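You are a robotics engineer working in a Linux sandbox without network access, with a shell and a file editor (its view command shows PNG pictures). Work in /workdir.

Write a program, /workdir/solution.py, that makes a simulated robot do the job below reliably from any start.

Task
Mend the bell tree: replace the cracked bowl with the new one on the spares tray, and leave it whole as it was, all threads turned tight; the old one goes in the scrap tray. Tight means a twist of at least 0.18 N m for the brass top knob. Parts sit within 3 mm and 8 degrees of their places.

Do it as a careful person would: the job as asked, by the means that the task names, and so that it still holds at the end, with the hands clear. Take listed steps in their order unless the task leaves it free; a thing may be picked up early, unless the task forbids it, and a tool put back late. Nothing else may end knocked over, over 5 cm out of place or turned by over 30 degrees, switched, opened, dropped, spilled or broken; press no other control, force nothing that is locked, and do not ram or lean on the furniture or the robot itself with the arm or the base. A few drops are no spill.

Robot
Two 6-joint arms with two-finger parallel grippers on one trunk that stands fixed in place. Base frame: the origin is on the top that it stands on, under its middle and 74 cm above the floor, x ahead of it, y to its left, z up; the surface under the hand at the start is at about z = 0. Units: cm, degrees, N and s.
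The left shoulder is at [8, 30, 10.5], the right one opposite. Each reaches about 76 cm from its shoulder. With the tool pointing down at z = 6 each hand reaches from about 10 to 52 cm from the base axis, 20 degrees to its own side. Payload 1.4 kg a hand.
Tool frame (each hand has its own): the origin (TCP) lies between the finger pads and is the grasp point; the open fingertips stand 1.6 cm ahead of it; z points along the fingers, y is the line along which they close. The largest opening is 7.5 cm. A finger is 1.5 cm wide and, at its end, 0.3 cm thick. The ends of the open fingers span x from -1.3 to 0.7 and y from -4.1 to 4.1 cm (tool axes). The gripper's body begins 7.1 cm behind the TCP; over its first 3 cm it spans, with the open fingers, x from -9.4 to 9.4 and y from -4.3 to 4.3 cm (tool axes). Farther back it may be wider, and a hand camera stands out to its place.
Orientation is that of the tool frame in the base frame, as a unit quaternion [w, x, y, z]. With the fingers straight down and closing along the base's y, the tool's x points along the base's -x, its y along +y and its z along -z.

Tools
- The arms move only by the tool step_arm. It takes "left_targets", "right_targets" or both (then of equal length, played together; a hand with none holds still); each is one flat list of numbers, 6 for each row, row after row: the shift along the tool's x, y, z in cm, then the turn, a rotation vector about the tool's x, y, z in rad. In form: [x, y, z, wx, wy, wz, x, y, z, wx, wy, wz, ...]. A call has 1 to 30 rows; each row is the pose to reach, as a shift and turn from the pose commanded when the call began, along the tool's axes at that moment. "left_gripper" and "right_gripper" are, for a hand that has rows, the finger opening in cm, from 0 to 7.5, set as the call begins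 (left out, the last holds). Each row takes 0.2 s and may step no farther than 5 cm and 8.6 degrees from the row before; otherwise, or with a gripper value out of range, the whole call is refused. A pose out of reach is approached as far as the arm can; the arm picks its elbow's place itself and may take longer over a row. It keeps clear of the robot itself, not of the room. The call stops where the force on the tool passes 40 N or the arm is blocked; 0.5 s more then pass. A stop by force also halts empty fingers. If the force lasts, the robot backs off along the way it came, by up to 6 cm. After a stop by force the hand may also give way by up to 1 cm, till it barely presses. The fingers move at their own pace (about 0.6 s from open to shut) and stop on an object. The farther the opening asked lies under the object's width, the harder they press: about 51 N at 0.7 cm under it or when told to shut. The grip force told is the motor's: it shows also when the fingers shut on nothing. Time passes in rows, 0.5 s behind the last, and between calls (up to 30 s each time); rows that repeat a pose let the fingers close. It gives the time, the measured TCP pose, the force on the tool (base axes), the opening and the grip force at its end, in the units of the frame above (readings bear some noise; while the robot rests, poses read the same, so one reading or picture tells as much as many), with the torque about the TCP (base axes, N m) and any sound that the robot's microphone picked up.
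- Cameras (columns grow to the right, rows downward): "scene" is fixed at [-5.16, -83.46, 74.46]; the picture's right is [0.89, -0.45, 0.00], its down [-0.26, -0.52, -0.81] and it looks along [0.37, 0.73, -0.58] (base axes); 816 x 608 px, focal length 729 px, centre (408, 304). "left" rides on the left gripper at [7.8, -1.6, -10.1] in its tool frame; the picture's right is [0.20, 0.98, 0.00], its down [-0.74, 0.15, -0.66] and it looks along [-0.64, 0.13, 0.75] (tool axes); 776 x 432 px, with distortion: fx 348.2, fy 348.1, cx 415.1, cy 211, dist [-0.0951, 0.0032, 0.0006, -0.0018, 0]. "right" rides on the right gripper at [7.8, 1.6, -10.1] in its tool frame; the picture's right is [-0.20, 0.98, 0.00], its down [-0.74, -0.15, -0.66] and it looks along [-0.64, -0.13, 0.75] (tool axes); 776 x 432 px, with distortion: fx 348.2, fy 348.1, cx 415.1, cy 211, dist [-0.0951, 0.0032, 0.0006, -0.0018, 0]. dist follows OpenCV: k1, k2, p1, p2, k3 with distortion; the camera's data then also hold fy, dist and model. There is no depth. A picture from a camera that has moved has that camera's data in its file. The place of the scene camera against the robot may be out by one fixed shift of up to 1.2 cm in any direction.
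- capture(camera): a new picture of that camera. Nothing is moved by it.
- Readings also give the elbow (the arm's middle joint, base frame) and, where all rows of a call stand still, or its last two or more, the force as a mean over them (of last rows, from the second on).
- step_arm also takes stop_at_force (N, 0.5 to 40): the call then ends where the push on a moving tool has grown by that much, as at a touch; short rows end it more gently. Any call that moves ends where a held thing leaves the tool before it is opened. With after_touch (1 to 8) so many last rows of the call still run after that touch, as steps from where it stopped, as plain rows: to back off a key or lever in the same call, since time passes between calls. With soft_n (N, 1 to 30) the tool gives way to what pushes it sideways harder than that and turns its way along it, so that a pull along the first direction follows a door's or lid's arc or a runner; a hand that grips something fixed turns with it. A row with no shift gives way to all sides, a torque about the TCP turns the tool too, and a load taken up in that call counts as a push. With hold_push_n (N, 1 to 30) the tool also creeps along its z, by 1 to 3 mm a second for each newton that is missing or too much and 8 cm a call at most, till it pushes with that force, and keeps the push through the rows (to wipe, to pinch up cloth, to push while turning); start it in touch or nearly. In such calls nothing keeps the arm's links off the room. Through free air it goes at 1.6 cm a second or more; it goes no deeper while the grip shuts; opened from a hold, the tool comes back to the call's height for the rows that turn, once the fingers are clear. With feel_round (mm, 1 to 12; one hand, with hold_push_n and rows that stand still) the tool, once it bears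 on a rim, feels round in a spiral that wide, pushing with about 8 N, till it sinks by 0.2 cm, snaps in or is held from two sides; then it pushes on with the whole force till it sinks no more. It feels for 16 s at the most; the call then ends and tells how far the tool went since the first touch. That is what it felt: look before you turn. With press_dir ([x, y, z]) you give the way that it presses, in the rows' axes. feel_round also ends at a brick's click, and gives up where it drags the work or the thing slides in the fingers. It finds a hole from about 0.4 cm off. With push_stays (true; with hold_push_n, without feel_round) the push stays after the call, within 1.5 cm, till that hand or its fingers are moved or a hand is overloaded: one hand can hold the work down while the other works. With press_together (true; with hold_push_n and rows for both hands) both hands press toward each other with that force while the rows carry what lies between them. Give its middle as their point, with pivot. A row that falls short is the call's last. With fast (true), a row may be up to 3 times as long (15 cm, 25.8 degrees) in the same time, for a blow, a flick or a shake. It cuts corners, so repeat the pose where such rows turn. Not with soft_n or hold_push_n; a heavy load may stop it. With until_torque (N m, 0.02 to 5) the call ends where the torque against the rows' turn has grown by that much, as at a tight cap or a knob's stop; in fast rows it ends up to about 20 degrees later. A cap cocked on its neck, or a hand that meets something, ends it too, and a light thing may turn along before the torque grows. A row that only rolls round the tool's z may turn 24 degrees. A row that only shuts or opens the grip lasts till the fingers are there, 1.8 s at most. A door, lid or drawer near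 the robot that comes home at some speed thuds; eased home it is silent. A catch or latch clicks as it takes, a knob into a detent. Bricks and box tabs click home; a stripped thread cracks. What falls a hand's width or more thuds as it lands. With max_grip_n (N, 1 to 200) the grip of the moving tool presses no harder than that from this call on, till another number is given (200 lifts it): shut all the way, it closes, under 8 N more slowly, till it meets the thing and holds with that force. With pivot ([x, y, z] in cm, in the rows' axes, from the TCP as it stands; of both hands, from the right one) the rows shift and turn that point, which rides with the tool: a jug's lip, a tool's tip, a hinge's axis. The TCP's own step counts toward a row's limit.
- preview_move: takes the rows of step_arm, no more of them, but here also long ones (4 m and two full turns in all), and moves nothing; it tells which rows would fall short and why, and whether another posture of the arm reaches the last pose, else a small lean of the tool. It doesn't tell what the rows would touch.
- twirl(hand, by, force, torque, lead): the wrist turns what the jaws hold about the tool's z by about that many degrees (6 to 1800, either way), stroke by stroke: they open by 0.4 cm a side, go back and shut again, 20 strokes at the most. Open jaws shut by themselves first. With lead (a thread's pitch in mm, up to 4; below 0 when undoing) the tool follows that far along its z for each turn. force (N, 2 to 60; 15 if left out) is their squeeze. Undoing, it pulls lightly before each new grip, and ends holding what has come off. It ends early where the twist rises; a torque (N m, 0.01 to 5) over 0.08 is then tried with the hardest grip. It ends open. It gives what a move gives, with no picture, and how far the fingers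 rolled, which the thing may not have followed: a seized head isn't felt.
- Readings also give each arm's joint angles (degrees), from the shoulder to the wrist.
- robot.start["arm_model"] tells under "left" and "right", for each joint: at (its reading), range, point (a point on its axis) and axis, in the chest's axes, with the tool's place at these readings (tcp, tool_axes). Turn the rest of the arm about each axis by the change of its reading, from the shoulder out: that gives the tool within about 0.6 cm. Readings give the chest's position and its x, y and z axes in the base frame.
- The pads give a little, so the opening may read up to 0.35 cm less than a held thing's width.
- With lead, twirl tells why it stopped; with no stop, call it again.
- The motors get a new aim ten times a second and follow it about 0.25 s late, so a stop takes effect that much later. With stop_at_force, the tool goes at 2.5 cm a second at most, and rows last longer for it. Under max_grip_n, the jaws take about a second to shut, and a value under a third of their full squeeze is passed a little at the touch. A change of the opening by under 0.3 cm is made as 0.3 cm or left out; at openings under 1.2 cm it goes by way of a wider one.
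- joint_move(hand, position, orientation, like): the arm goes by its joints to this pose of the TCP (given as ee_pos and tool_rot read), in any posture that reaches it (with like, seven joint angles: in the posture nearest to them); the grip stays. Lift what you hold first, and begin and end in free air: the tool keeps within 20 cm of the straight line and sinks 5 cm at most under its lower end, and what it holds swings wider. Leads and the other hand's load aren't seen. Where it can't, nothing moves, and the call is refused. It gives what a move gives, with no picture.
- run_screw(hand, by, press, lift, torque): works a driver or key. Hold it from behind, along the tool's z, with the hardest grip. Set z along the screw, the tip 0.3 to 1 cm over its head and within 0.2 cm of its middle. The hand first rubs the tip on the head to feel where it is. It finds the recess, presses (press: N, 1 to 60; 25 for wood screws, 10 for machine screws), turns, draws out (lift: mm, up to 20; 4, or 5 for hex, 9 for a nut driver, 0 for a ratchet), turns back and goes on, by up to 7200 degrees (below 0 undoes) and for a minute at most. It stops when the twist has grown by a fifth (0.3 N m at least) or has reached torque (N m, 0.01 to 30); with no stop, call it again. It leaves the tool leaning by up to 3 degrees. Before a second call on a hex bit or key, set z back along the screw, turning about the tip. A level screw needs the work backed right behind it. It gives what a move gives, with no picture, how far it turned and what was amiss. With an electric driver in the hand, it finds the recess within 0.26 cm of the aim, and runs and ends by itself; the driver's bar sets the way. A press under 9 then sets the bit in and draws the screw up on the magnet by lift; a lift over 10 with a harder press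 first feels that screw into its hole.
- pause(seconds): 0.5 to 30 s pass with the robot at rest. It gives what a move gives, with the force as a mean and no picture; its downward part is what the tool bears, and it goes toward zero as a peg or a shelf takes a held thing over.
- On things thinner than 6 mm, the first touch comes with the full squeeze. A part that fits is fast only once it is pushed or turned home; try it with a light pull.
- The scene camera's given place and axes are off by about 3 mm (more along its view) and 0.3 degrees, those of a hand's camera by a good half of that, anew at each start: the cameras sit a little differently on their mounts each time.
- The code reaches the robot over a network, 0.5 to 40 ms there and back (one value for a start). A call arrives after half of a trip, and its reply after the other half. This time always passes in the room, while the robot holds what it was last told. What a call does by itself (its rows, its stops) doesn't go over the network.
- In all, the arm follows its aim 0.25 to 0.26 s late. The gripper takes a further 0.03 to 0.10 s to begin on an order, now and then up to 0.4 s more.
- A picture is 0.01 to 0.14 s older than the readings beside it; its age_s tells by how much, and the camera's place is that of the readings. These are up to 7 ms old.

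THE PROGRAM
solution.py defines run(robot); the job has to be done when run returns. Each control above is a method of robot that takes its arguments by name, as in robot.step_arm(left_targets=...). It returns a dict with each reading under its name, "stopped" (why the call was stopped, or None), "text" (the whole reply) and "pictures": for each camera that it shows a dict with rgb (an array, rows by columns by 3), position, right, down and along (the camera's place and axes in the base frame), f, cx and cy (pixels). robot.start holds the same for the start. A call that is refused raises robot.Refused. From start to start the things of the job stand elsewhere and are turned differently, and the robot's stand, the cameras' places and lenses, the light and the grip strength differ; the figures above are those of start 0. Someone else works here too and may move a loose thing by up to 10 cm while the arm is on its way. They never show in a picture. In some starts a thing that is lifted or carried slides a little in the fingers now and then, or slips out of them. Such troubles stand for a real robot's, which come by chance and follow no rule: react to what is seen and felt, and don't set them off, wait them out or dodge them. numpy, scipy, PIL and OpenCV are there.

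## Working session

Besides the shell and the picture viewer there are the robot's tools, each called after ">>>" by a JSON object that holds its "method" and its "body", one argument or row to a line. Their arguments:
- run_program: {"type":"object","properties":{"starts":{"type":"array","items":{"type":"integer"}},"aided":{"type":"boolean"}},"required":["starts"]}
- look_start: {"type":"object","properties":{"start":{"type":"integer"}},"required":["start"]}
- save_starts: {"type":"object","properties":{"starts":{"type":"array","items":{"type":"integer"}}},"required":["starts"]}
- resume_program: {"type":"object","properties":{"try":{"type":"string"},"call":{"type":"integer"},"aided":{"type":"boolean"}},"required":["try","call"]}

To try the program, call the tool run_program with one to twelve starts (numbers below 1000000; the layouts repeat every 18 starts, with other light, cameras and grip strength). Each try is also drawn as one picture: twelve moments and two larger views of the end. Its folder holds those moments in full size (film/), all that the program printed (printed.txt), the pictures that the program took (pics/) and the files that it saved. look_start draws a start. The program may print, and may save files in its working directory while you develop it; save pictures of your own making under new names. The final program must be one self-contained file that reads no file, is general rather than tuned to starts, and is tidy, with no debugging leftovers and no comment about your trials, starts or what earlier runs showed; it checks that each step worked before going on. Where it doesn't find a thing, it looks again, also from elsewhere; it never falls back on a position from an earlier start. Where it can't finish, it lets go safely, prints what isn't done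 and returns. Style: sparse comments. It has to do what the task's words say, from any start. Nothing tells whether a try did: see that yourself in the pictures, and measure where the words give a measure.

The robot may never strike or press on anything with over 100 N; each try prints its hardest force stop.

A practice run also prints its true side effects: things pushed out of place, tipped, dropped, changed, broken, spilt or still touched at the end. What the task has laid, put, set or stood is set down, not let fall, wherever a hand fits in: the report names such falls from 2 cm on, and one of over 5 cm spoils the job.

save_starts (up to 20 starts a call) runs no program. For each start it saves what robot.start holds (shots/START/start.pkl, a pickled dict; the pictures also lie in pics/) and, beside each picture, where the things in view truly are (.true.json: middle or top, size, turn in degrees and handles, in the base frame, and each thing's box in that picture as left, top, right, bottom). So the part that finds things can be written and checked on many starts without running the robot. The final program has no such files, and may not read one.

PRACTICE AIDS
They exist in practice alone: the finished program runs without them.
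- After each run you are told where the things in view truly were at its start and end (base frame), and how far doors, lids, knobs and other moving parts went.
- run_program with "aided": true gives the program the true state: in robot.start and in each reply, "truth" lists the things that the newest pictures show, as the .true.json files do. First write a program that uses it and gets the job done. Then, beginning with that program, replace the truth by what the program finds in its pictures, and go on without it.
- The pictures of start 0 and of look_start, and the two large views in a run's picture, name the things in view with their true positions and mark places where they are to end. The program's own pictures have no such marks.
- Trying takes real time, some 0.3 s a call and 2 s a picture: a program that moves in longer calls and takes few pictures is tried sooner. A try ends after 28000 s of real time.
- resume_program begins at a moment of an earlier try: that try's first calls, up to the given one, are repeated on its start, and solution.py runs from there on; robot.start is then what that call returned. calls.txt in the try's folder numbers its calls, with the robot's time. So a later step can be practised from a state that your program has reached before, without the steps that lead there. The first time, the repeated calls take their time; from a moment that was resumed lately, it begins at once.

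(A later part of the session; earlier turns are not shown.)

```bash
        hand = self.left
        if hand.p[2] - z < 0.25:
            return False
        hand.shift(0.5 * UP, pace=0.3)
        DEV.log('rise', hand.p[2] - z)  #DEV
        return hand.p[2] - z > 0.65

    def unscrew(self, hand, knob):
        """Ends with the knob in the hand, clear of the rod."""
        foot = self.reach_for(hand, knob)
        low, high = self.knob_range(knob, foot)
        undone, turns = 10 * (knob.level - knob.seat), 0
        while turns < 16:
            at = foot + np.clip(turns, 0, max(6 - undone, 0)) / 10 * UP
            self.regrip(knob, at, low)
            z = hand.p[2]
            pull = self.swing(knob, at + 0.7 * UP, high, high) if undone + turns > 4.2 else []
            done = hand.follow([hand.aim] + self.swing(knob, at, low, high) + pull, swing=24, grip=0,
                               max_grip_n=GRIP if 0 < turns < 8 else 200)
            DEV.log('undo', turns, hand.p[2] - z, DEV.true('knob', 'stand'))  #DEV
            if not done or abs(hand.gap - 2.5) > 0.3:
                raise Lost
            if pull and self.comes_away(z):
                hand.carry(knob, at + (hand.p[2] - z) * UP, UP)
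                hand.follow(self.swing(knob, at + 1.2 * UP, high, (low + high) / 2))
                return
            turns += (high - low) / 360
        raise Trouble('the knob does not come off')

    def tighten(self, knob, foot, start, end):
        """Turns on step by step, pressing the stand to the table; tells whether the twist has stayed well over TIGHT."""
        def twist(at, yaw):
            hand.move(*grip_pose(at, knob, attitude(yaw, LEAN)), wait=2)
            DEV.log('tighten', yaw, hand.torque[2], np.degrees(rotvec(hand.R @ hand.aim[1].T)[2]), DEV.true('knob', 'stand'), 'T')  #DEV
            return hand.torque[2]

        hand, yaws, surplus = self.left, np.arange(start - 4, end, -4), 0
        for _ in range(4):
            self.regrip(knob, foot, start)
            friction = max(np.median([twist(foot, yaw) for yaw in yaws[:4]]), 0.03)
            hand.fingers(0, wait=2, max_grip_n=200)
            twists = [0]
            for yaw in yaws[4:]:
                twists.append(twist(foot - 0.4 * UP, yaw) - friction)
                surplus += max(np.median(twists[-3:]) - TIGHT, 0)
                if surplus > 1.2:
                    break
            hand.move(hand.p - hand.trim, hand.R)
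            DEV.log('NOTE twist', np.median(twists[-3:]), surplus)  #DEV
            if surplus > 1.2 or np.median(twists) < TIGHT / 2:
                break
        return surplus > 0.6

    def screw_down(self, knob):
        """Starts with the knob held on the rod's end."""
        hand = self.left
        foot = hand.loaded()[0]
        low, high = self.knob_range(knob, foot)
        hand.move(hand.p - hand.trim, grip=4.2, wait=3)
        turns = misses = 0
        while turns < 10 and misses < 3:
            at = foot - min(0.1 * turns, 0.6) * UP
            self.regrip(knob, at, high)
            hand.fingers(0, max_grip_n=GRIP)
            free = hand.follow(self.swing(knob, at - 0.15 * (turns < 1.5) * UP, high, low)[1:], swing=24, until_torque=0.16)
            turns += max(high - course(ahead(hand.R)), 30) / 360
            misses = 0 if hand.holds(knob) else misses + 1
            DEV.log('do', turns, free, hand.p[2], DEV.true('knob', 'stand'))  #DEV
            start = min(high, (low + high) / 2 + 48)
            if not free and not misses and self.tighten(knob, at, start, max(low, start - 84)):
                return
        raise Lost

    # The job

    def survey(self):
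        self.left.anchor()
        self.right.anchor()
        self.find_tree(self.left)
        self.calibrate(self.left, [(0, 2, 25.5, 34), (40, 2, 25, 40), (-45, 2, 25, 42), (-45, 11, 14, 35), (-15, 10, 16, 25)])
        self.spares, view = self.find_tray(self.left, SPARES_TRAY)
        self.spots = self.free_spots(6)
        self.calibrate(self.right, [(0, 14, 19, 42), (-35, 12, 15, 30), (0, 4, 25, 35)])
        self.scrap = self.find_tray(self.right, SCRAP_TRAY)[0]
        self.watch()
        index = 1 + 2 * int(self.shine.argmin())
        self.cracked, new = self.stack[index], make_stack()[index]
        brass = [patch for patch in blobs(view, 'brass', 1.5) if off_middle(self.spares, patch[0]) < 5]
        new.name, new.place = 'the new bowl', max(brass, key=lambda patch: patch[1], default=[self.spares.p])[0]
        self.parts.insert(index, new)

    def transfer(self, hand, part, deliver):
        """Takes the part from wherever it is and delivers it; starts over if it gets away."""
        for _ in range(7):
            try:
                if part in self.stack:
                    (self.unscrew if part.kind == 'knob' else self.take_off)(hand, part)
                    self.stack.remove(part)
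                else:
                    self.pick_up(hand, part)
                return deliver(hand, part)
            except Lost:
                DEV.log('NOTE lost', traceback.format_exc().split('\n')[-4:-3])  #DEV
                self.trace(hand, part)
        raise Trouble('%s keeps getting away' % part.name)

    def steps(self):
        if not self.cracked:  #DEV
            yield 'looking the job over', self.survey  #DEV
        #FINAL yield 'looking the job over', self.survey
        above = self.parts[self.parts.index(self.cracked) + 1:]
        for part in above[::-1]:
            if self.cracked in self.stack and part in self.stack:  #DEV
              yield 'taking off ' + part.name, self.transfer, self.left, part, self.lay_out  #DEV
            #FINAL yield 'taking off ' + part.name, self.transfer, self.left, part, self.lay_out
        if self.cracked in self.stack:  #DEV
            yield 'scrapping the cracked bowl', self.transfer, self.right, self.cracked, self.discard  #DEV
        #FINAL yield 'scrapping the cracked bowl', self.transfer, self.right, self.cracked, self.discard
        for part in self.parts:
            if part not in self.stack and part is not self.cracked:
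                yield 'putting on ' + part.name, self.transfer, self.left, part, self.put_on

    def withdraw(self):
        for hand in (self.left, self.right):
            if hand.part and hand.holds(hand.part):
                with suppress(Trouble, Lost, self.robot.Refused):
                    self.lay_out(hand, hand.part)
            with suppress(Trouble, self.robot.Refused):
                hand.rest()


def run(robot):
    robot = DEV.wrap(robot)  #DEV
    job = DEV.resume(robot) or Mender(robot)  #DEV
    #FINAL job = Mender(robot)
    if DEV.experiment(job): return  #DEV
    for name, step, *args in job.steps():
        DEV.step(name, job)  #DEV
        try:
            step(*args)
        except (Trouble, robot.Refused) as trouble:
            DEV.log(traceback.format_exc())  #DEV
            print('Not done: %s, and all that follows (%s).' % (name, trouble))
            break
    else:
        print('The bell tree is mended.')
    DEV.step('end')  #DEV
    job.withdraw()
EOF
python3 - <<'EOF'
s=open('/workdir/dev/z_dev.py').read()
s=s.replace("    def dump(self):","""    def experiment(self, job):
        if 'experiment' in globals(): return experiment(job)
    def dump(self):""")
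s=s.replace("self.budget = 150","self.budget = 400")
s=s.replace("""        self.t_step = 1e9
""","""        self.t_step = 1e9
        if not hasattr(job, 'parts'):
            fresh = make_stack(); job.spots = [p.place * FLAT for p in job.loose if p.place is not None]
            job.parts = sorted(job.stack + job.loose, key=lambda p: p.seat); job.parts.insert(8, job.cracked)
            for p in job.parts:
                f = [f for f in fresh if f.seat == p.seat][0]; p.level, p.fell, p.tilts = p.seat, False, f.tilts
            job.parts[7].place = job.spares.p
""")
open('/workdir/dev/z_dev.py','w').write(s)
EOF
cat build.sh; bash all.sh 40
```

```text
53-    def bearing(self, p):
54-        return course(p - self.shoulder)
55-
56-    def grip_pose(self, foot, part, yaw):
57-        return foot + (part.bite + 1.66) * UP - 0.35 * heading(yaw), attitude(yaw, self.lean)
58-
59:    def read(self, reply):
cd /workdir/dev; cat src/[1-7]*.py z_dev.py $1 > ../solution.py
Traceback (most recent call last):
  File "/workdir/dev/fake.py", line 127, in go
    try: run(r)
         ~~~^^^
  File "/workdir/solution.py", line 1477, in run
    step(*args)
    ~~~~^^^^^^^
  File "/workdir/solution.py", line 1434, in transfer
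    (self.unscrew if part.kind == 'knob' else self.take_off)(hand, part)
    ~~~~~~~~~~~~~~~~~~~~~~~~~~~~~~~~~~~~~~~~~~~~~~~~~~~~~~~~^^^^^^^^^^^^
  File "/workdir/solution.py", line 1347, in unscrew
    foot = self.reach_for(hand, knob)
  File "/workdir/solution.py", line 1171, in reach_for
    over = grip_pose(foot + (ROD_TOP + 2) * UP, part, R)
           ^^^^^^^^^
NameError: name 'grip_pose' is not defined
start 0
  t 40 calls 50 pics 17 turns 0 scrap [-7.7 28.4 11.2] bad [('new', array([26. , 25.8,  0.6]))]
Traceback (most recent call last):
  File "/workdir/dev/fake.py", line 127, in go
    try: run(r)
         ~~~^^^
  File "/workdir/solution.py", line 1477, in run
    step(*args)
    ~~~~^^^^^^^
  File "/workdir/solution.py", line 1434, in transfer
    (self.unscrew if part.kind == 'knob' else self.take_off)(hand, part)
    ~~~~~~~~~~~~~~~~~~~~~~~~~~~~~~~~~~~~~~~~~~~~~~~~~~~~~~~~^^^^^^^^^^^^
  File "/workdir/solution.py", line 1347, in unscrew
    foot = self.reach_for(hand, knob)
  File "/workdir/solution.py", line 1171, in reach_for
    over = grip_pose(foot + (ROD_TOP + 2) * UP, part, R)
           ^^^^^^^^^
NameError: name 'grip_pose' is not defined
start 1
  t 45 calls 52 pics 18 turns 0 scrap [-6.6 26.4 11.2] bad [('new', array([21. , 24.3,  0.6]))]
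Traceback (most recent call last):
  File "/workdir/dev/fake.py", line 127, in go
    try: run(r)
         ~~~^^^
```

```bash
cd /workdir/dev; ls; wc -l src/*; cat src/1_geo.py src/2_parts.py
```

```text
a_geo.py
all.sh
base0.py
build.sh
c_parts.py
d_hand.py
e1.py
e2.py
e3.py
e4.py
e5.py
e6.py
e7.py
e8.py
e_head.py
ed.py
errs.py
fake.py
fit0.pkl
fit6.pkl
fitall.pkl
lib.py
lib2.py
load.py
mont.py
moved.py
p1.py
p2.py
p3.py
sec.sh
src
src_bak_012
src_bak_013
summ.py
t1.py
t10.py
t11.py
t12.py
t13.py
t14.py
t15.py
t16.py
t17.py
t18.py
t19.py
t2.py
t3.py
t4.py
t5.py
t6.py
t7.py
t8.py
t9.py
tools.py
vis0.py
z_dev.py
   87 src/1_geo.py
   58 src/2_parts.py
  325 src/3_vis.py
  259 src/4_hand.py
  756 src/5_job.py
 1485 total
"""Mends the bell tree: strips it down to the cracked bowl, swaps that for the spare and builds it up again.

The left hand does the work; the right one lends its camera for threading and scraps the old bowl.
Lengths are in cm, yaw and lean in degrees.
"""
from contextlib import suppress
from types import SimpleNamespace

import cv2
import numpy as np
from scipy.optimize import least_squares
from scipy.spatial.transform import Rotation

UP = np.array([0.0, 0.0, 1.0])
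FLAT = np.array([1.0, 1.0, 0.0])


class Trouble(Exception):
    """The job cannot go on."""


class Lost(Exception):
    """A part is no longer between the fingers."""


def norm(v):
    return float(np.linalg.norm(v))


def unit(v):
    return np.asarray(v, float) / norm(v)


def rot(v):
    return Rotation.from_rotvec(v).as_matrix()


def rotvec(R):
    return Rotation.from_matrix(R).as_rotvec()


def spin(yaw):
    return rot(np.radians(yaw) * UP)


def angle(a, b):
    return np.degrees(np.arccos(np.clip(unit(a) @ unit(b), -1, 1)))


def across(axis):
    a = unit(np.cross([0, 1, 0] if abs(axis[1]) < 0.9 else [1, 0, 0], axis))
    return a, np.cross(axis, a)


def heading(yaw):
    return np.array([np.cos(np.radians(yaw)), np.sin(np.radians(yaw)), 0.0])


def course(v):
    return np.degrees(np.arctan2(v[1], v[0]))


def attitude(yaw, lean):
    """Fingers down and closing level, then tipped by lean towards the heading yaw."""
    return spin(yaw) @ np.diag([-1.0, 1.0, -1.0]) @ rot([0, -np.radians(lean), 0])


def ahead(R):
    return np.cross(R[:, 1], UP)


def grid(xs, ys, z=0.0):
    return np.stack(np.meshgrid(xs, ys, [z], indexing='ij'), -1).reshape(-1, 3).astype(float)


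def disc(radius, step):
    cells = grid(*[np.arange(-radius, radius + 0.01, step)] * 2)
    return cells[np.linalg.norm(cells, axis=1) <= radius]


def apart(P, Q):
    return np.linalg.norm((P - Q) * FLAT, axis=-1)


def ramp(x, lo, hi):
    return np.clip((x - lo) / (hi - lo), 0, 1)


# Shapes are lists of coaxial convex pieces, each a profile of (radius, height).
ROD_TOP = 20.1
BASE = [np.array([(6.18, 0), (6.18, 1.16), (5.92, 1.31)])]
SPACER = [np.array([(0.66, 0), (0.75, 0.1), (0.75, 2.08), (0.64, 2.2)])]
COLLAR = [np.array([(1.09, 0), (1.09, 0.9)])]
KNOB = [np.array([(1.3, 0.08), (1.32, 1.08), (1.12, 1.2)]),
        np.array([(0.58, 1.3), (0.71, 1.55), (0.7, 1.85), (0.5, 2.2), (0.25, 2.38), (0.02, 2.51)])]
SCRAP_TRAY = SimpleNamespace(name='scrap tray', tint='red', half=6.0, low=0.0, high=2.5, floor=0.4)
SPARES_TRAY = SimpleNamespace(name='spares tray', tint='green', half=5.3, low=0.6, high=0.6, floor=0.6)


def bowl_shape(radius):
    r = radius - 0.05
    dome = [(0.04, 1.1), (0.155, 1.35), (0.33, 1.55), (0.55, 1.71), (1, 1.77)]
    return [np.array([(r, 0.02), (r + 0.01, 0.75)] + [(r - k * (r - 0.8), z) for k, z in dome])]


def rod_shape(low):
    return [np.array([(0.28, low), (0.28, ROD_TOP - 0.1), (0.18, ROD_TOP)])]


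def raised(shape, by):
    return [piece + [0, by] for piece in shape]


class Part:
    """seat: height of its foot in the whole tree, level: on the rod at present; place: where it lies when off the rod.

    bite: height of the fingertips, and hole: of its bore's mouth, over its foot; tilts: how it can lie after a fall.
    """

    def __init__(self, kind, name, shape, seat, tint, width, bite, hole=0.0, tilts=(90,)):
        self.kind, self.name, self.shape, self.seat, self.tint = kind, name, shape, seat, tint
        self.width, self.bite, self.hole, self.tilts = width, bite, hole, tilts
        self.height = shape[-1][:, 1].max()
        self.level, self.place, self.fell = seat, None, False

    def under(self, axis):
        """From its foot to the floor below the middle of its widest piece, when it lies with that axis."""
        radius, z = np.vstack(self.shape).T
        return self.shape[0][-1, 1] / 2 * axis * FLAT + (z * axis[2] - radius * norm(axis * FLAT)).min() * UP


def make_stack():
    stack = []
    for i in range(6):
        z, radius = 3.69 + 2.491 * i, 3 - 0.2 * i
        stack.append(Part('spacer', 'spacer %d' % (i + 1), SPACER, z - 0.69, 'brown', 1.5, 0.8))
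        stack.append(Part('bowl', 'bowl %d' % (i + 1), bowl_shape(radius), z, 'brass', 2 * radius, 0.15, 1.5, (180,)))
    return stack + [Part('collar', 'the collar', COLLAR, 17.95, 'red', 2.15, 0.45),
                    Part('knob', 'the knob', KNOB, 18.9, 'brass', 2.6, 0.12, tilts=(90, 126))]


def tree_shape(stack, origin):
    pieces = BASE + [piece for part in stack for piece in raised(part.shape, part.level)]
    top = stack[-1].level + stack[-1].height
    return raised(pieces + rod_shape(top) * int(top < ROD_TOP - 0.3), -origin)
```

```bash
cd /workdir/dev; cat src/3_vis.py
```

```text
class View:
    """A picture with its camera; hidden marks the pixels that show the gripper or what it holds."""

    def __init__(self, picture):
        self.rgb = picture['rgb']
        self.h, self.w = self.rgb.shape[:2]
        self.C = np.array(picture['position'], float)
        u, _, vt = np.linalg.svd(np.array([picture['right'], picture['down'], picture['along']], float))
        self.R = u @ vt
        self.f = np.array([picture['f'], picture.get('fy', picture['f'])], float)
        self.c = np.array([picture['cx'], picture['cy']], float)
        self.dist = np.array(picture.get('dist', np.zeros(5)), float)
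        r, g, b = cv2.split(self.rgb.astype(np.float32))
        self.tone = cv2.merge([(r + g + b) / 3, r - g, (r + g) / 2 - b])
        self.hidden = np.zeros((self.h, self.w), np.uint8)
        self.tints, self.maps = {}, []

    def ideal(self, P):
        q = (np.asarray(P, float) - self.C) @ self.R.T
        return q[..., :2] / np.maximum(q[..., 2:], 0.5)

    def project(self, P):
        n = self.ideal(P)
        k1, k2, p1, p2, k3 = self.dist
        x, y = n[..., 0], n[..., 1]
        r2 = np.minimum(x * x + y * y, 3.2)
        k = 1 + r2 * (k1 + r2 * (k2 + r2 * k3))
        d = np.stack([x * k + 2 * p1 * x * y + p2 * (r2 + 2 * x * x),
                      y * k + p1 * (r2 + 2 * y * y) + 2 * p2 * x * y], -1)
        return d * self.f + self.c

    def ray(self, uv):
        K = np.array([[self.f[0], 0, self.c[0]], [0, self.f[1], self.c[1]], [0, 0, 1]])
        n = cv2.undistortPointsIter(np.reshape(uv, (1, 1, 2)).astype(float), K, self.dist, None, None,
                                    (cv2.TERM_CRITERIA_COUNT, 30, 0))
        return unit(np.r_[n.ravel(), 1] @ self.R)

    def sees(self, uv):
        ok = ((uv > 3) & (uv < [self.w - 4, self.h - 4])).all(-1)
        ij = np.rint(uv[ok]).astype(int)
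        ok[ok] = self.hidden[ij[:, 1], ij[:, 0]] == 0
        return ok

    def hide(self, P, margin=2):
        poly = [cv2.convexHull(np.rint(self.project((P[:, None] + P[None]).reshape(-1, 3) / 2)).astype(np.int32))]
        cv2.fillPoly(self.hidden, poly, 1)
        cv2.polylines(self.hidden, poly, True, 1, 2 * margin + 1)

    def hide_part(self, part, p, axis):
        for piece in part.shape:
            self.hide(surface(piece, p, axis, 12))

    def tint(self, name):
        if not self.tints:
            r, g, b = cv2.split(np.log(cv2.GaussianBlur(self.rgb.astype(np.float32), (0, 0), 0.8) + 6))
            warm, yellow = r - g, g - b
            self.tints = dict(
                brass=ramp(yellow, 0.4, 0.7) * ramp(warm, 0.65, 0.45) * ramp(warm, -0.2, -0.05),
                red=ramp(warm, 0.45, 0.7) * ramp(warm - yellow, 0.05, 0.25),
                brown=ramp(warm, 0.28, 0.42) * ramp(warm - yellow, 0.02, 0.13) * ramp(warm - yellow, 0.6, 0.45),
                green=ramp(warm, -0.02, -0.12) * ramp(yellow, -0.02, 0.06),
                table=ramp(warm, -0.02, 0.02) * ramp(warm, 0.5, 0.4) * ramp(yellow, 0.04, 0.1)
                * ramp(yellow, 0.6, 0.5) * ramp(g, 3.6, 3.9))
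            self.tints['tree'] = np.maximum(self.tints['brass'], 0.5 * np.maximum(self.tints['red'], self.tints['brown']))
        return self.tints[name]

    def tint_at(self, name, P):
        """How well the points match the colour, and which of them are in sight."""
        uv = self.project(P)
        seen = self.sees(uv)
        ij = np.rint(uv * seen[..., None]).astype(int)
        return self.tint(name)[ij[..., 1], ij[..., 0]] * seen, seen

    def edge_maps(self):
        """Edge strength for each of eight directions."""
        if not self.maps:
            tone = cv2.GaussianBlur(self.tone, (0, 0), 1.0)
            gx, gy = cv2.Sobel(tone, -1, 1, 0) / 8, cv2.Sobel(tone, -1, 0, 1) / 8
            xx, xy, yy = (gx * gx).sum(2), (gx * gy).sum(2), (gy * gy).sum(2)
            floor = (1.5 + 0.03 * tone[..., 0]) ** 2
            for a in np.arange(8) * np.pi / 8:
                c, s = float(np.cos(a)), float(np.sin(a))
                e = ((c * c * xx + 2 * c * s * xy + s * s * yy) / (xx + yy + floor)) ** 2
                e = cv2.GaussianBlur(e, (0, 0), 1.0)
                self.maps.append((e - 0.6 * cv2.blur(e, (15, 15)) - 0.05) * (self.hidden == 0))
        return self.maps


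def surface(piece, p, axis, count=90):
    a, b = across(axis)
    turns = np.linspace(0, 2 * np.pi, count, endpoint=False)
    ring = np.outer(np.cos(turns), a) + np.outer(np.sin(turns), b)
    return (p + piece[:, 0, None, None] * ring + piece[:, 1, None, None] * axis).reshape(-1, 3)


def outline(view, shape, p, axis, spacing=2.5, beyond=0):
    """The shape's visible contour: points in space and their outward normals in the picture."""
    eye = (view.C - p) @ axis
    cover = np.zeros((view.h + 2 * beyond, view.w + 2 * beyond), np.uint8)
    points, normals = [np.zeros((0, 3))], [np.zeros((0, 2))]
    for piece in sorted(shape, key=lambda pc: max(pc[:, 1].min() - eye, eye - pc[:, 1].max())):
        P = surface(piece, p, axis)
        hull = cv2.convexHull((view.ideal(P) * 1000).astype(np.float32), returnPoints=False)[:, 0]
        P = P[np.r_[hull, hull[0]]]
        s = np.r_[0, np.cumsum(np.linalg.norm(np.diff(view.project(P), axis=0), axis=1))]
        if not 4 * spacing < s[-1] < 5000:
            continue
        Q = np.stack([np.interp(np.arange(0, s[-1], spacing), s, P[:, i]) for i in range(3)], 1)
        uv = view.project(Q)
        d = np.roll(uv, -1, 0) - np.roll(uv, 1, 0)
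        n = np.c_[d[:, 1], -d[:, 0]] / (np.linalg.norm(d, axis=1, keepdims=True) + 1e-9)
        ij = np.rint(uv).astype(np.int32) + beyond
        ok = ((ij >= 0) & (ij < cover.shape[::-1])).all(1) if beyond else view.sees(uv)
        ok[ok] = cover[ij[ok, 1], ij[ok, 0]] == 0
        points.append(Q[ok])
        normals.append(n[ok])
        cv2.fillPoly(cover, [ij], 1)
        cv2.polylines(cover, [ij], True, 1, 2)
    return np.vstack(points), np.vstack(normals)


def edges_along(view, uv, n, reach):
    """Offsets and strengths of the colour steps along each normal."""
    s = np.arange(-reach - 1, reach + 1.01, 0.5)
    aside = np.array([-1, 0, 1.0])[:, None] * np.c_[-n[:, 1], n[:, 0]][:, None, None]
    at = uv[:, None, None] + s[:, None, None] * n[:, None, None] + aside
    line = cv2.remap(view.tone, at.reshape(len(uv), -1, 2).astype(np.float32), None, cv2.INTER_CUBIC,
                     borderMode=cv2.BORDER_REPLICATE).reshape(len(uv), len(s), 3, 3).mean(2)
    g = np.linalg.norm(line[:, 2:] - line[:, :-2], axis=2)
    lo, mid, hi = g[:, :-2], g[:, 1:-1], g[:, 2:]
    peak = (mid >= lo) & (mid > hi)
    offset = s[2:-2] + 0.25 * (lo - hi) / np.minimum(lo - 2 * mid + hi, -1e-6) * peak
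    floor = 2.5 + 0.05 * line[:, 2:-2, 0]
    return offset, peak * mid ** 2 / (mid ** 2 + floor ** 2) * np.minimum(mid / floor, 4) ** 0.5 / 2


def refine(view, shape, p, axis, spread=1.0, sway=0.1, widths=(3, 2, 1.2, 0.8, 0.6)):
    """Fits the shape's foot p and axis to the picture's edges; score is the share of its contour found."""
    p0, axis0 = p, axis
    a, b = across(axis0)
    prior = np.diag(1 / np.array([spread] * 3 + [sway] * 2) ** 2)
    for width in widths:
        Q, n = outline(view, shape, p, axis)
        if len(Q) < 10:
            return SimpleNamespace(p=p0, axis=axis0, score=0.0, support=-99.0, cov=np.linalg.inv(prior), inside=p0[None])
        uv = view.project(Q)
        offset, strength = edges_along(view, uv, n, np.ceil(2.5 * width + 1))
        moves = list(np.eye(3)) + [np.cross(a, Q - p), np.cross(b, Q - p)]
        J = np.stack([((view.project(Q + 1e-3 * m) - uv) * n).sum(1) / 1e-3 for m in moves], 1)
        lean = np.cross(axis0, axis)
        away, x = np.r_[p - p0, lean @ a, lean @ b], np.zeros(5)
        for _ in range(5):
            like = strength * np.exp(-0.5 * ((offset - (J @ x)[:, None]) / width) ** 2)
            found = like.sum(1) / (like.sum(1) + 0.15)
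            aim = (like ** 2 * offset).sum(1) / ((like ** 2).sum(1) + 1e-12)
            w = found / width ** 2 / 2
            H = J.T @ (J * w[:, None]) + prior
            x = np.linalg.solve(H, J.T @ (w * aim) - prior @ away)
        p, axis = p + x[:3], unit(rot(x[3] * a + x[4] * b) @ axis)
    return SimpleNamespace(p=p, axis=axis, score=found.mean(), support=(found - 0.3).sum(), cov=np.linalg.inv(H),
                           inside=Q - 0.3 * n @ view.R[:2])


def search(view, shape, p, axis, tint, reach, depths, rolls=(0,), keep=3):
    """Slides the shape's contour over the picture, up to reach from p, and gives the likeliest poses."""
    sight = unit(p - view.C)
    m = int(np.clip(reach * view.f[0] / norm(p - view.C), 6, 160))

    def pad(image):
        return cv2.copyMakeBorder(image.astype(np.float32), *[2 * m] * 4, cv2.BORDER_CONSTANT)

    maps, paint = [pad(e) for e in view.edge_maps()], pad(0.3 * (view.tint(tint) - 0.4) * (view.hidden == 0))
    found = []
    for depth in depths:
        for roll in rolls:
            p1, axis1 = p + depth * sight, rot(roll * sight) @ axis
            Q, n = outline(view, shape, p1, axis1, 4, m - 4)
            if len(Q) < 6:
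                continue
            uv = view.project(Q)
            bins = np.rint(np.arctan2(n[:, 1], n[:, 0]) * 8 / np.pi).astype(int) % 8
            score = np.zeros((2 * m + 1, 2 * m + 1), np.float32)
            for (u, v), (ui, vi), k in zip(np.rint(uv).astype(int) + m, np.rint(uv - 3 * n).astype(int) + m, bins):
                score += maps[k][v:v + 2 * m + 1, u:u + 2 * m + 1]
                score += paint[vi:vi + 2 * m + 1, ui:ui + 2 * m + 1]
            mid = Q.mean(0)
            for _ in range(keep):
                _, top, _, at = cv2.minMaxLoc(score)
                shift = view.ray(view.project(mid) + at - m) * norm(mid - view.C) + view.C - mid
                found.append((top / len(Q), np.array(at), p1 + shift, axis1))
                cv2.circle(score, at, 6, -999, -1)
    best = []
    for f in sorted(found, key=lambda f: -f[0]):
        if len(best) < keep and all(np.abs(f[1] - g[1]).max() > 4 for g in best):
            best.append(f)
    return [f[2:] for f in best]


def locate(view, shape, p, tint, reach, axis=UP, depths=(0,), rolls=(0,), sway=0.1):
    """The best fit of the shape near p; hue is the share of it that has the right colour."""
    fits = []
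    for pose in search(view, shape, p, axis, tint, reach, depths, rolls) or [(p, axis)]:
        fit = refine(view, shape, *pose, sway=sway)
        fit.hue = view.tint_at(tint, fit.inside)[0].mean()
        fits.append(fit)
    return max(fits, key=lambda f: f.support * (0.3 + f.hue))


def overlap(view, part, fit):
    """How well the fitted part covers the patch of its colour."""
    mask = np.zeros((view.h, view.w), np.uint8)
    for piece in part.shape:
        cv2.fillConvexPoly(mask, cv2.convexHull(np.rint(view.project(surface(piece, fit.p, fit.axis, 24))).astype(np.int32)), 1)
    around = (cv2.dilate(mask, np.ones((25, 25))) > 0) & (view.hidden == 0)
    inside, colour = mask[around], view.tint(part.tint)[around]
    return np.minimum(inside, colour).sum() / (np.maximum(inside, colour).sum() + 1)


def fit_fallen(views, part, p):
    """The fit in the last view of that way of lying which agrees best with all views."""
    tries = []
    for tilt in (0,) + part.tilts:
        for yaw in range(0, 360, 20 if tilt % 180 else 360):
            axis = rot(np.radians(tilt) * heading(yaw)) @ UP
            tries.append([locate(view, part.shape, p - part.under(axis), part.tint, 2.5, axis, sway=0.03) for view in views])
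    return max(tries, key=lambda fits: sum(f.score + overlap(view, part, f) for view, f in zip(views, fits)))[-1]


def blobs(view, tint, z):
    """Patches of the colour, taken to lie at height z: place and area in cm2."""
    mask = cv2.morphologyEx(np.uint8((view.tint(tint) > 0.5) & (view.hidden == 0)), cv2.MORPH_CLOSE, np.ones((3, 3)))
    _, _, stats, middles = cv2.connectedComponentsWithStats(mask)
    found = []
    for pixels, uv in zip(stats[1:, 4], middles[1:]):
        ray = view.ray(uv)
        if pixels >= 12 and ray[2] < -0.15:
            distance = (z - view.C[2]) / ray[2]
            found.append((view.C + distance * ray, pixels * (distance / view.f[0]) ** 2 * (ray @ view.R[2]) ** 3))
    return found


def spot_tree(view, stack):
    """Where the tree stands according to one picture from afar, or None."""
    places = grid(np.arange(10, 40), np.arange(-22, 28))
    column = np.array([(x, y, z) for z in np.arange(4.5, stack[-1].seat + 1, 1.25) for x, y in ((1, 0), (-1, 0), (0, 1), (0, -1))])
    votes = view.tint_at('brass', places[:, None] + column)[0].mean(1)
    shape, fits = tree_shape(stack, 12), []
    while len(fits) < 3 and votes.max() > 0.1:
        place = places[votes.argmax()]
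        votes[np.linalg.norm(places - place, axis=1) < 6] = 0
        depths = np.arange(-10, 11, 2) if norm(place - view.C) < 65 else (0,)
        fits.append(locate(view, shape, place + 12 * UP, 'brass', 4, depths=depths, sway=0.04))
    fits = [f for f in fits if f.score > 0.5 and f.hue > 0.2 and abs(f.p[2] - 12) < 6]
    return max(fits, key=lambda f: f.support * f.hue).p * FLAT if fits else None


def fit_tray(views, tray, guess, reach):
    """The square tray that best covers its colour in these views: middle, yaw, and the share of it seen."""
    span = np.linspace(-tray.half, tray.half, 3)
    rim = grid(span, span, tray.high)
    terms = []
    for view in views:
        gain = ((view.tint(tray.tint) - 0.5 + 0.5 * view.tint('brass')) * (view.hidden == 0))[::2, ::2]
        # The walls may bear a label, so a wrong colour counts only within the rim.
        terms += [(view, np.vstack([rim, grid(span, span, tray.low)]), np.maximum(gain, 0)), (view, rim, np.minimum(gain, 0))]

    def cover(x):
        total = 0
        for view, corners, gain in terms:
            uv, mask = view.project(corners @ spin(x[2]).T + x * FLAT), np.zeros(gain.shape, np.uint8)
            cv2.fillConvexPoly(mask, cv2.convexHull(np.rint(uv * 8).astype(np.int32)), 1, shift=4)
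            total += cv2.mean(gain, mask)[0] * cv2.countNonZero(mask) * (2 * norm(guess - view.C) / view.f[0]) ** 2
        return total

    span = np.linspace(-reach, reach, 5)
    x = max((np.array([guess[0] + i, guess[1] + j, yaw]) for i in span for j in span for yaw in range(0, 90, 15)), key=cover)
    for step in (1, 1, 1, 0.5, 0.5, 0.25, 0.25, 0.1):
        x = max((x + step * np.array([i, j, 8 * k]) for i in (0, -1, 1) for j in (0, -1, 1) for k in (0, -1, 1)), key=cover)
    return SimpleNamespace(p=x * FLAT, yaw=x[2], score=cover(x) / (2 * tray.half ** 2))


def spot_tray(views, tray):
    patches = [b for view in views for b in blobs(view, tray.tint, tray.high)
               if 8 < b[0][0] < 48 and abs(b[0][1]) < 55 and 12 < b[1] < 260]
    if not patches:
        return None
    fit = fit_tray(views, tray, max(patches, key=lambda b: b[1])[0] * FLAT, 4)
    return fit if fit.score > 0.15 else None


FINGER_EDGE = np.array([(0.76, 1.83, -4), (0.68, 0.7, -1), (0.67, 0.28, 1.54), (0.67, 0, 1.54), (-0.49, 0, 1.59),
                        (-2.17, 0, -0.5), (-3.92, 0.05, -3)])
KNUCKLE = [(0.68, 0.7, -1), (0.68, 0, -1), (-2.5, 0, -1), (-2.5, 0.7, -1)]
FINGER_BODY = [np.array(KNUCKLE + [(0.67, 0.28, 1.54), (0.67, 0, 1.54), (-0.49, 0, 1.59), (-0.49, 0.28, 1.59)]),
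               np.array(KNUCKLE + [(0.9, 3.0, -6.9), (0.9, 0, -6.9), (-7, 0, -7.2), (-7, 3.0, -7.2)])]
PALM = np.array([(x, y, z) for x in (-9, -0.6) for y in (-6.8, 6.8) for z in (-6.6, -8.5)])


def hide_fingers(view, p, R, gap, sides=(-1, 1)):
    for body in [(piece + [0, gap / 2, 0]) * [1, side, 1] for piece in FINGER_BODY for side in sides] + [PALM]:
        view.hide(p + body @ R.T)


def finger_shift(view, p, R, gap):
    """How far the fingers appear from where the camera's data put them, in tool axes."""
    P, T = [], []
    for side in (-1, 1):
        V = (FINGER_EDGE + [0, gap / 2, 0]) * [1, side, 1]
        for i, count in enumerate((10, 12, 4, 8, 10, 10)):
            P += list(np.linspace(V[i], V[i + 1], count + 2)[1:-1])
            T += [V[i + 1] - V[i]] * count
    P, T, x = np.array(P), np.array(T), np.zeros(3)
    for width in (8, 6, 4, 3, 2, 1.5, 1, 1):
        Q = p + (P + x) @ R.T
        uv = view.project(Q)
        d = view.project(Q + 1e-3 * T @ R.T) - uv
        n = np.c_[d[:, 1], -d[:, 0]] / np.linalg.norm(d, axis=1, keepdims=True)
        offset, strength = edges_along(view, uv, n, np.ceil(2.5 * width))
        like = strength ** 2 * np.exp(-0.5 * (offset / width) ** 2)
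        aim, w = offset[np.arange(len(P)), like.argmax(1)], like.max(1) / (like.max(1) + 0.1) / width ** 2
        J = np.stack([((view.project(Q + 1e-3 * e) - uv) * n).sum(1) / 1e-3 for e in R.T], 1)
        x += np.linalg.solve(J.T @ (J * w[:, None]) + 100 * np.eye(3), J.T @ (w * aim) - 100 * x)
    return x
```

```bash
cd /workdir/dev; cat src/4_hand.py
```

```text
JOINTS = [0, 1, 3, 4, 5, 6]
LEAN = 32
OVER_TREE = 24.5
CAMERA = np.array([8.5, 0, -10])
HULL = np.vstack([grid([-9, -4.8, -0.6], np.linspace(-6.8, 6.8, 5), -7), grid([-9, 0, 4], [-4, 0, 4], -17),
                  grid([9.5], [-3, 3], -10), grid([0], [-4, 4])])


def ground_clearance(p, R):
    return (p + HULL @ R.T)[:, 2].min() - 0.6


class Hand:
    """One arm. Its poses p, R allow for the joints' offsets; foot is where it sees the tree stand."""

    def __init__(self, robot, side):
        self.robot, self.side = robot, side
        model, chest = robot.start['arm_model'][side], np.array(robot.start['chest position'])
        self.zero = np.radians(model['at'])[JOINTS]
        self.limits = np.radians(model['range'])[JOINTS] + [0.02, -0.02]
        self.points = np.array(model['point'])[JOINTS] + chest
        self.axes = np.array([unit(model['axis'][i]) for i in JOINTS])
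        self.tool = np.array(model['tcp']) + chest, rot(rotvec(np.array(model['tool_axes']).T))
        self.shoulder = self.points[0] * FLAT
        self.offsets, self.lean = np.zeros(6), 32
        self.foot = self.part = self.load = None
        self.read(robot.start)
        self.resync()
        self.mount = finger_shift(View(robot.start['pictures'][side]), self.p, self.R, self.gap)

    def chain(self, q):
        R, t, points, axes = np.eye(3), np.zeros(3), [], []
        for point, axis, turn in zip(self.points, self.axes, rot(self.axes * (q - self.zero)[:, None])):
            points.append(R @ point + t)
            axes.append(R @ axis)
            R, t = R @ turn, t + R @ (point - turn @ point)
        return R @ self.tool[0] + t, R @ self.tool[1], np.array(points), np.array(axes)

    def solve(self, p, R, q=None, slack=0.0):
        if q is None:
            q = np.radians([self.bearing(p) * self.axes[0, 2], 0, 100, 55, 90, 0])
        for _ in range(40):
            here, turned, points, axes = self.chain(q + self.offsets)
            miss = np.r_[p - here, 20 * rotvec(R @ turned.T)]
            if norm(miss) < 2e-3:
                return q
            J = np.vstack([np.cross(axes, here - points).T, 20 * axes.T])
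            step = np.linalg.solve(J.T @ J + 0.5 * np.eye(6), J.T @ miss)
            q = np.clip(q + step * min(1, 0.4 / np.abs(step).max()), *self.limits.T)
        return q if norm(miss) < slack else None

    def bearing(self, p):
        return course(p - self.shoulder)

    def grip_pose(self, foot, part, yaw):
        return foot + (part.bite + 1.66) * UP - 0.35 * heading(yaw), attitude(yaw, self.lean)

    def read(self, reply):
        def get(name):
            return np.array(reply['%s_%s' % (self.side, name)], float)

        self.told = get('ee_pos'), Rotation.from_quat(np.roll(get('tool_rot'), -1)).as_matrix()
        self.q = np.radians(get('joint angles'))[JOINTS]
        self.gap, self.squeeze, self.torque = float(get('finger_gap')), float(get('finger_force')), get('torque')
        self.p, self.R = self.corrected(*self.told)

    def resync(self):
        self.sent, self.astray = self.told, True
        self.aim, self.trim = (self.p, self.R), np.zeros(3)

    def corrected(self, p, R):
        p0, R0 = self.chain(self.q)[:2]
        p1, R1 = self.chain(self.q + self.offsets)[:2]
        return p1 + R1 @ R0.T @ (p - p0), R1 @ R0.T @ R

    def set_offsets(self, offsets):
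        self.offsets = offsets
        self.p, self.R = self.corrected(*self.told)
        self.aim, self.trim = self.corrected(*self.sent), np.zeros(3)

    def look(self):
        view = View(self.robot.capture(camera=self.side)['pictures'][self.side])
        view.C, R = self.corrected(view.C - self.told[1] @ self.mount, view.R.T)
        view.R = R.T
        hide_fingers(view, self.p, self.R, self.gap)
        DEV.shot(self, view)  #DEV
        return view

    def between(self, start, end, count):
        """Poses on the way from start to end, swinging round the shoulder."""
        b0, b1 = self.bearing(start[0]), self.bearing(end[0])
        p0, p1 = spin(-b0) @ (start[0] - self.shoulder), spin(-b1) @ (end[0] - self.shoulder)
        R0 = spin(-b0) @ start[1]
        turn = rotvec(spin(-b1) @ end[1] @ R0.T)
        swings = [(k, spin(b0 + k * (b1 - b0))) for k in np.arange(1, count + 1) / count]
        return [(self.shoulder + S @ (p0 + k * (p1 - p0)), S @ rot(k * turn) @ R0) for k, S in swings]

    def plan(self, stops, pace, swing):
        q, rows = self.q, []
        for start, end in zip([self.aim] + stops, stops):
            way = [start] + self.between(start, end, 4)
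            need = 4 * max(max(norm(b[0] - a[0]) / pace, np.degrees(norm(rotvec(b[1] @ a[1].T))) / swing)
                           for a, b in zip(way, way[1:]))
            for p, R in self.between(start, end, int(need) + 1):
                q = self.solve(p + self.trim, R, q, 0.6)
                if q is None:
                    return None
                rows.append(self.chain(q)[:2])
        return rows

    def targets(self, rows):
        p0, R0 = self.sent
        return {self.side + '_targets': np.ravel([np.r_[R0.T @ (p - p0), rotvec(R0.T @ R)] for p, R in rows]).tolist()}

    def follow(self, stops, pace=4.0, swing=8.0, grip=None, wait=0, **options):
        """Runs through the poses; False if the move was cut short."""
        rows = self.plan(stops, pace, swing)
        if rows is None:
            raise Trouble('the %s hand cannot get to %s' % (self.side, np.round(stops[-1][0], 1)))
        rows += rows[-1:] * wait
        if swing > 8:
            options['fast'] = True
        if grip is not None:
            options[self.side + '_gripper'] = float(np.clip(grip, 0, 7.5))
        if grip:
            self.part = None
        for i in range(0, len(rows), 30):
            reply = self.robot.step_arm(**self.targets(rows[i:i + 30]), **options)
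            self.read(reply)
            self.sent = rows[i:i + 30][-1]
            DEV.moved(self, stops[-1], reply)  #DEV
            if reply['stopped'] or 'out of reach' in reply['text']:
                self.resync()
                return False
        self.aim = stops[-1]
        return True

    def move(self, p, R=None, **options):
        return self.follow([(p, self.aim[1] if R is None else R)], **options)

    def shift(self, by, **options):
        return self.move(self.aim[0] + by, **options)

    def fingers(self, gap, wait=1, **options):
        return self.follow([self.aim], grip=gap, wait=wait, **options)

    def settle(self, p, R=None, within=0.12, tries=3, **options):
        """Moves, then trims away what the joints' friction left over."""
        ok = self.move(p, R, **options)
        for _ in range(tries):
            if not ok or norm(p - self.p) < within:
                break
            self.trim = np.clip(self.trim + 0.8 * (p - self.p), -0.6, 0.6)
            ok = self.move(p)
        return ok

    def anchor(self):
        """Stops and long runs of relative moves blur the commanded pose; an absolute move in free air sets it anew."""
        p, R = self.told
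        try:
            self.read(self.robot.joint_move(hand=self.side, position=p.tolist(),
                                            orientation=np.roll(Rotation.from_matrix(R).as_quat(), 1).tolist(),
                                            like=np.insert(np.degrees(self.q), 2, 0).tolist()))
        except self.robot.Refused:
            return
        self.sent, self.astray = (p, R), False
        DEV.log('anchor', self.told[0] - p)  #DEV
        self.set_offsets(self.offsets)

    def headroom(self, p):
        """The height at which the hand and its camera pass safely there."""
        if self.foot is None:
            return OVER_TREE + 2
        near = min(norm((p - back * heading(self.bearing(p)) - self.foot) * FLAT) for back in (0, 6, 12))
        return float(np.clip(OVER_TREE - 0.9 * (near - 11), 8, OVER_TREE))

    def room(self, p, R):
        """How far the gripper stays from the tree's axis, counted up to a safe distance."""
        if self.foot is None or p[2] > ROD_TOP + 3:
            return 7.0
        P = p + HULL @ R.T
        return apart(P[P[:, 2] < OVER_TREE], self.foot).min(initial=7.0)

    def eased(self, p, R, room=7.0):
        """The pose, with the hand turned to point outwards as far as the wrist or the tree demand."""
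        turn = rotvec(attitude(self.bearing(p), 42) @ R.T)
        for k in np.linspace(0, 1, 9):
            A = rot(k * turn) @ R
            if self.room(p, A) > room - 0.01 and self.solve(p + 1.5 * UP, A) is not None:
                break
        return p, A

    def route(self, p, R):
        def shaft(at, turned, top):
            return [self.eased(np.r_[at[:2], z], turned, self.room(at, turned)) for z in np.arange(at[2] + 3.5, top - 1, 3.5)]

        if apart(p, self.aim[0]) < 2 and norm(rotvec(R @ self.aim[1].T)) < 0.3:
            return [(p, R)]
        way = [self.aim] + self.between(self.aim, (p, R), int(norm(p - self.aim[0]) / 7) + 1)
        way = [self.eased(np.r_[at[:2], max(at[2], self.headroom(at))], turned) for at, turned in way]
        stops = shaft(*self.aim, way[0][0][2]) + way + shaft(p, R, way[-1][0][2])[::-1]
        return [pose for pose in stops if min(norm(pose[0] - self.aim[0]), norm(pose[0] - p)) > 0.5] + [(p, R)]

    def travel(self, p, R, **options):
        for _ in range(3):
            self.trim = np.zeros(3)
            if self.follow(self.route(p, R), **options):
                if (self.astray or norm(self.p - p) > 0.35) and p[2] > self.headroom(p) - 1:
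                    self.anchor()
                return
            if self.part and not self.holds(self.part):
                raise Lost
        raise Trouble('the %s hand is held up on its way' % self.side)

    def rest(self):
        p = self.shoulder + [27, 0, 18]
        if norm(self.aim[0] - p) > 1:
            self.travel(p, attitude(0, 20), grip=7.5)

    def fits(self, p, R, room=7.0):
        """Whether the arm can take the pose, clear of the tree, the table and the robot."""
        if (p[2] < ROD_TOP and self.room(p, R) < room) or ground_clearance(p, R) < -0.01:
            return False
        q = self.solve(p, R)
        if q is None or self.solve(p + UP, R, q) is None or (p[2] < 16 and apart(p + R @ CAMERA, self.shoulder) < 12):
            return False
        forearm = np.linspace(*self.chain(q + self.offsets)[2][[2, 4]], 12)
        if np.any((forearm[:, 2] < OVER_TREE + 1) & (apart(forearm, self.foot) < 7)):
            return False
        way = [self.solve(*pose) for pose in self.route(p, R)[:-1]] + [q]
        rows = [self.chain(q)[:2] for q in way if q is not None]
        return 'short' not in self.robot.preview_move(**self.targets(rows[-30:]))['text']

    def look_at(self, point, turns=(0, 35, -35, 70, -70)):
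        """A picture of the table around the point, or None if the hand cannot get there."""
        for turn in turns:
            for lean in (0, 9, 18, 27):
                R = attitude(self.bearing(point) + turn, lean)
                p = point * FLAT + 15 * UP - (3.5 + lean / 3) * ahead(R)
                if self.fits(p, R):
                    self.travel(p, R)
                    return self.look()
        return None

    def carry(self, part, foot, axis):
        self.part, self.load = part, (self.R.T @ (foot - self.p), self.R.T @ axis)

    def loaded(self):
        """Foot and axis of the held part."""
        return self.p + self.R @ self.load[0], self.R @ self.load[1]

    def bore(self):
        foot, axis = self.loaded()
        return foot + self.part.hole * axis

    def holds(self, part):
        return -0.36 < self.gap - part.width < 0.12 and self.squeeze > 8
```

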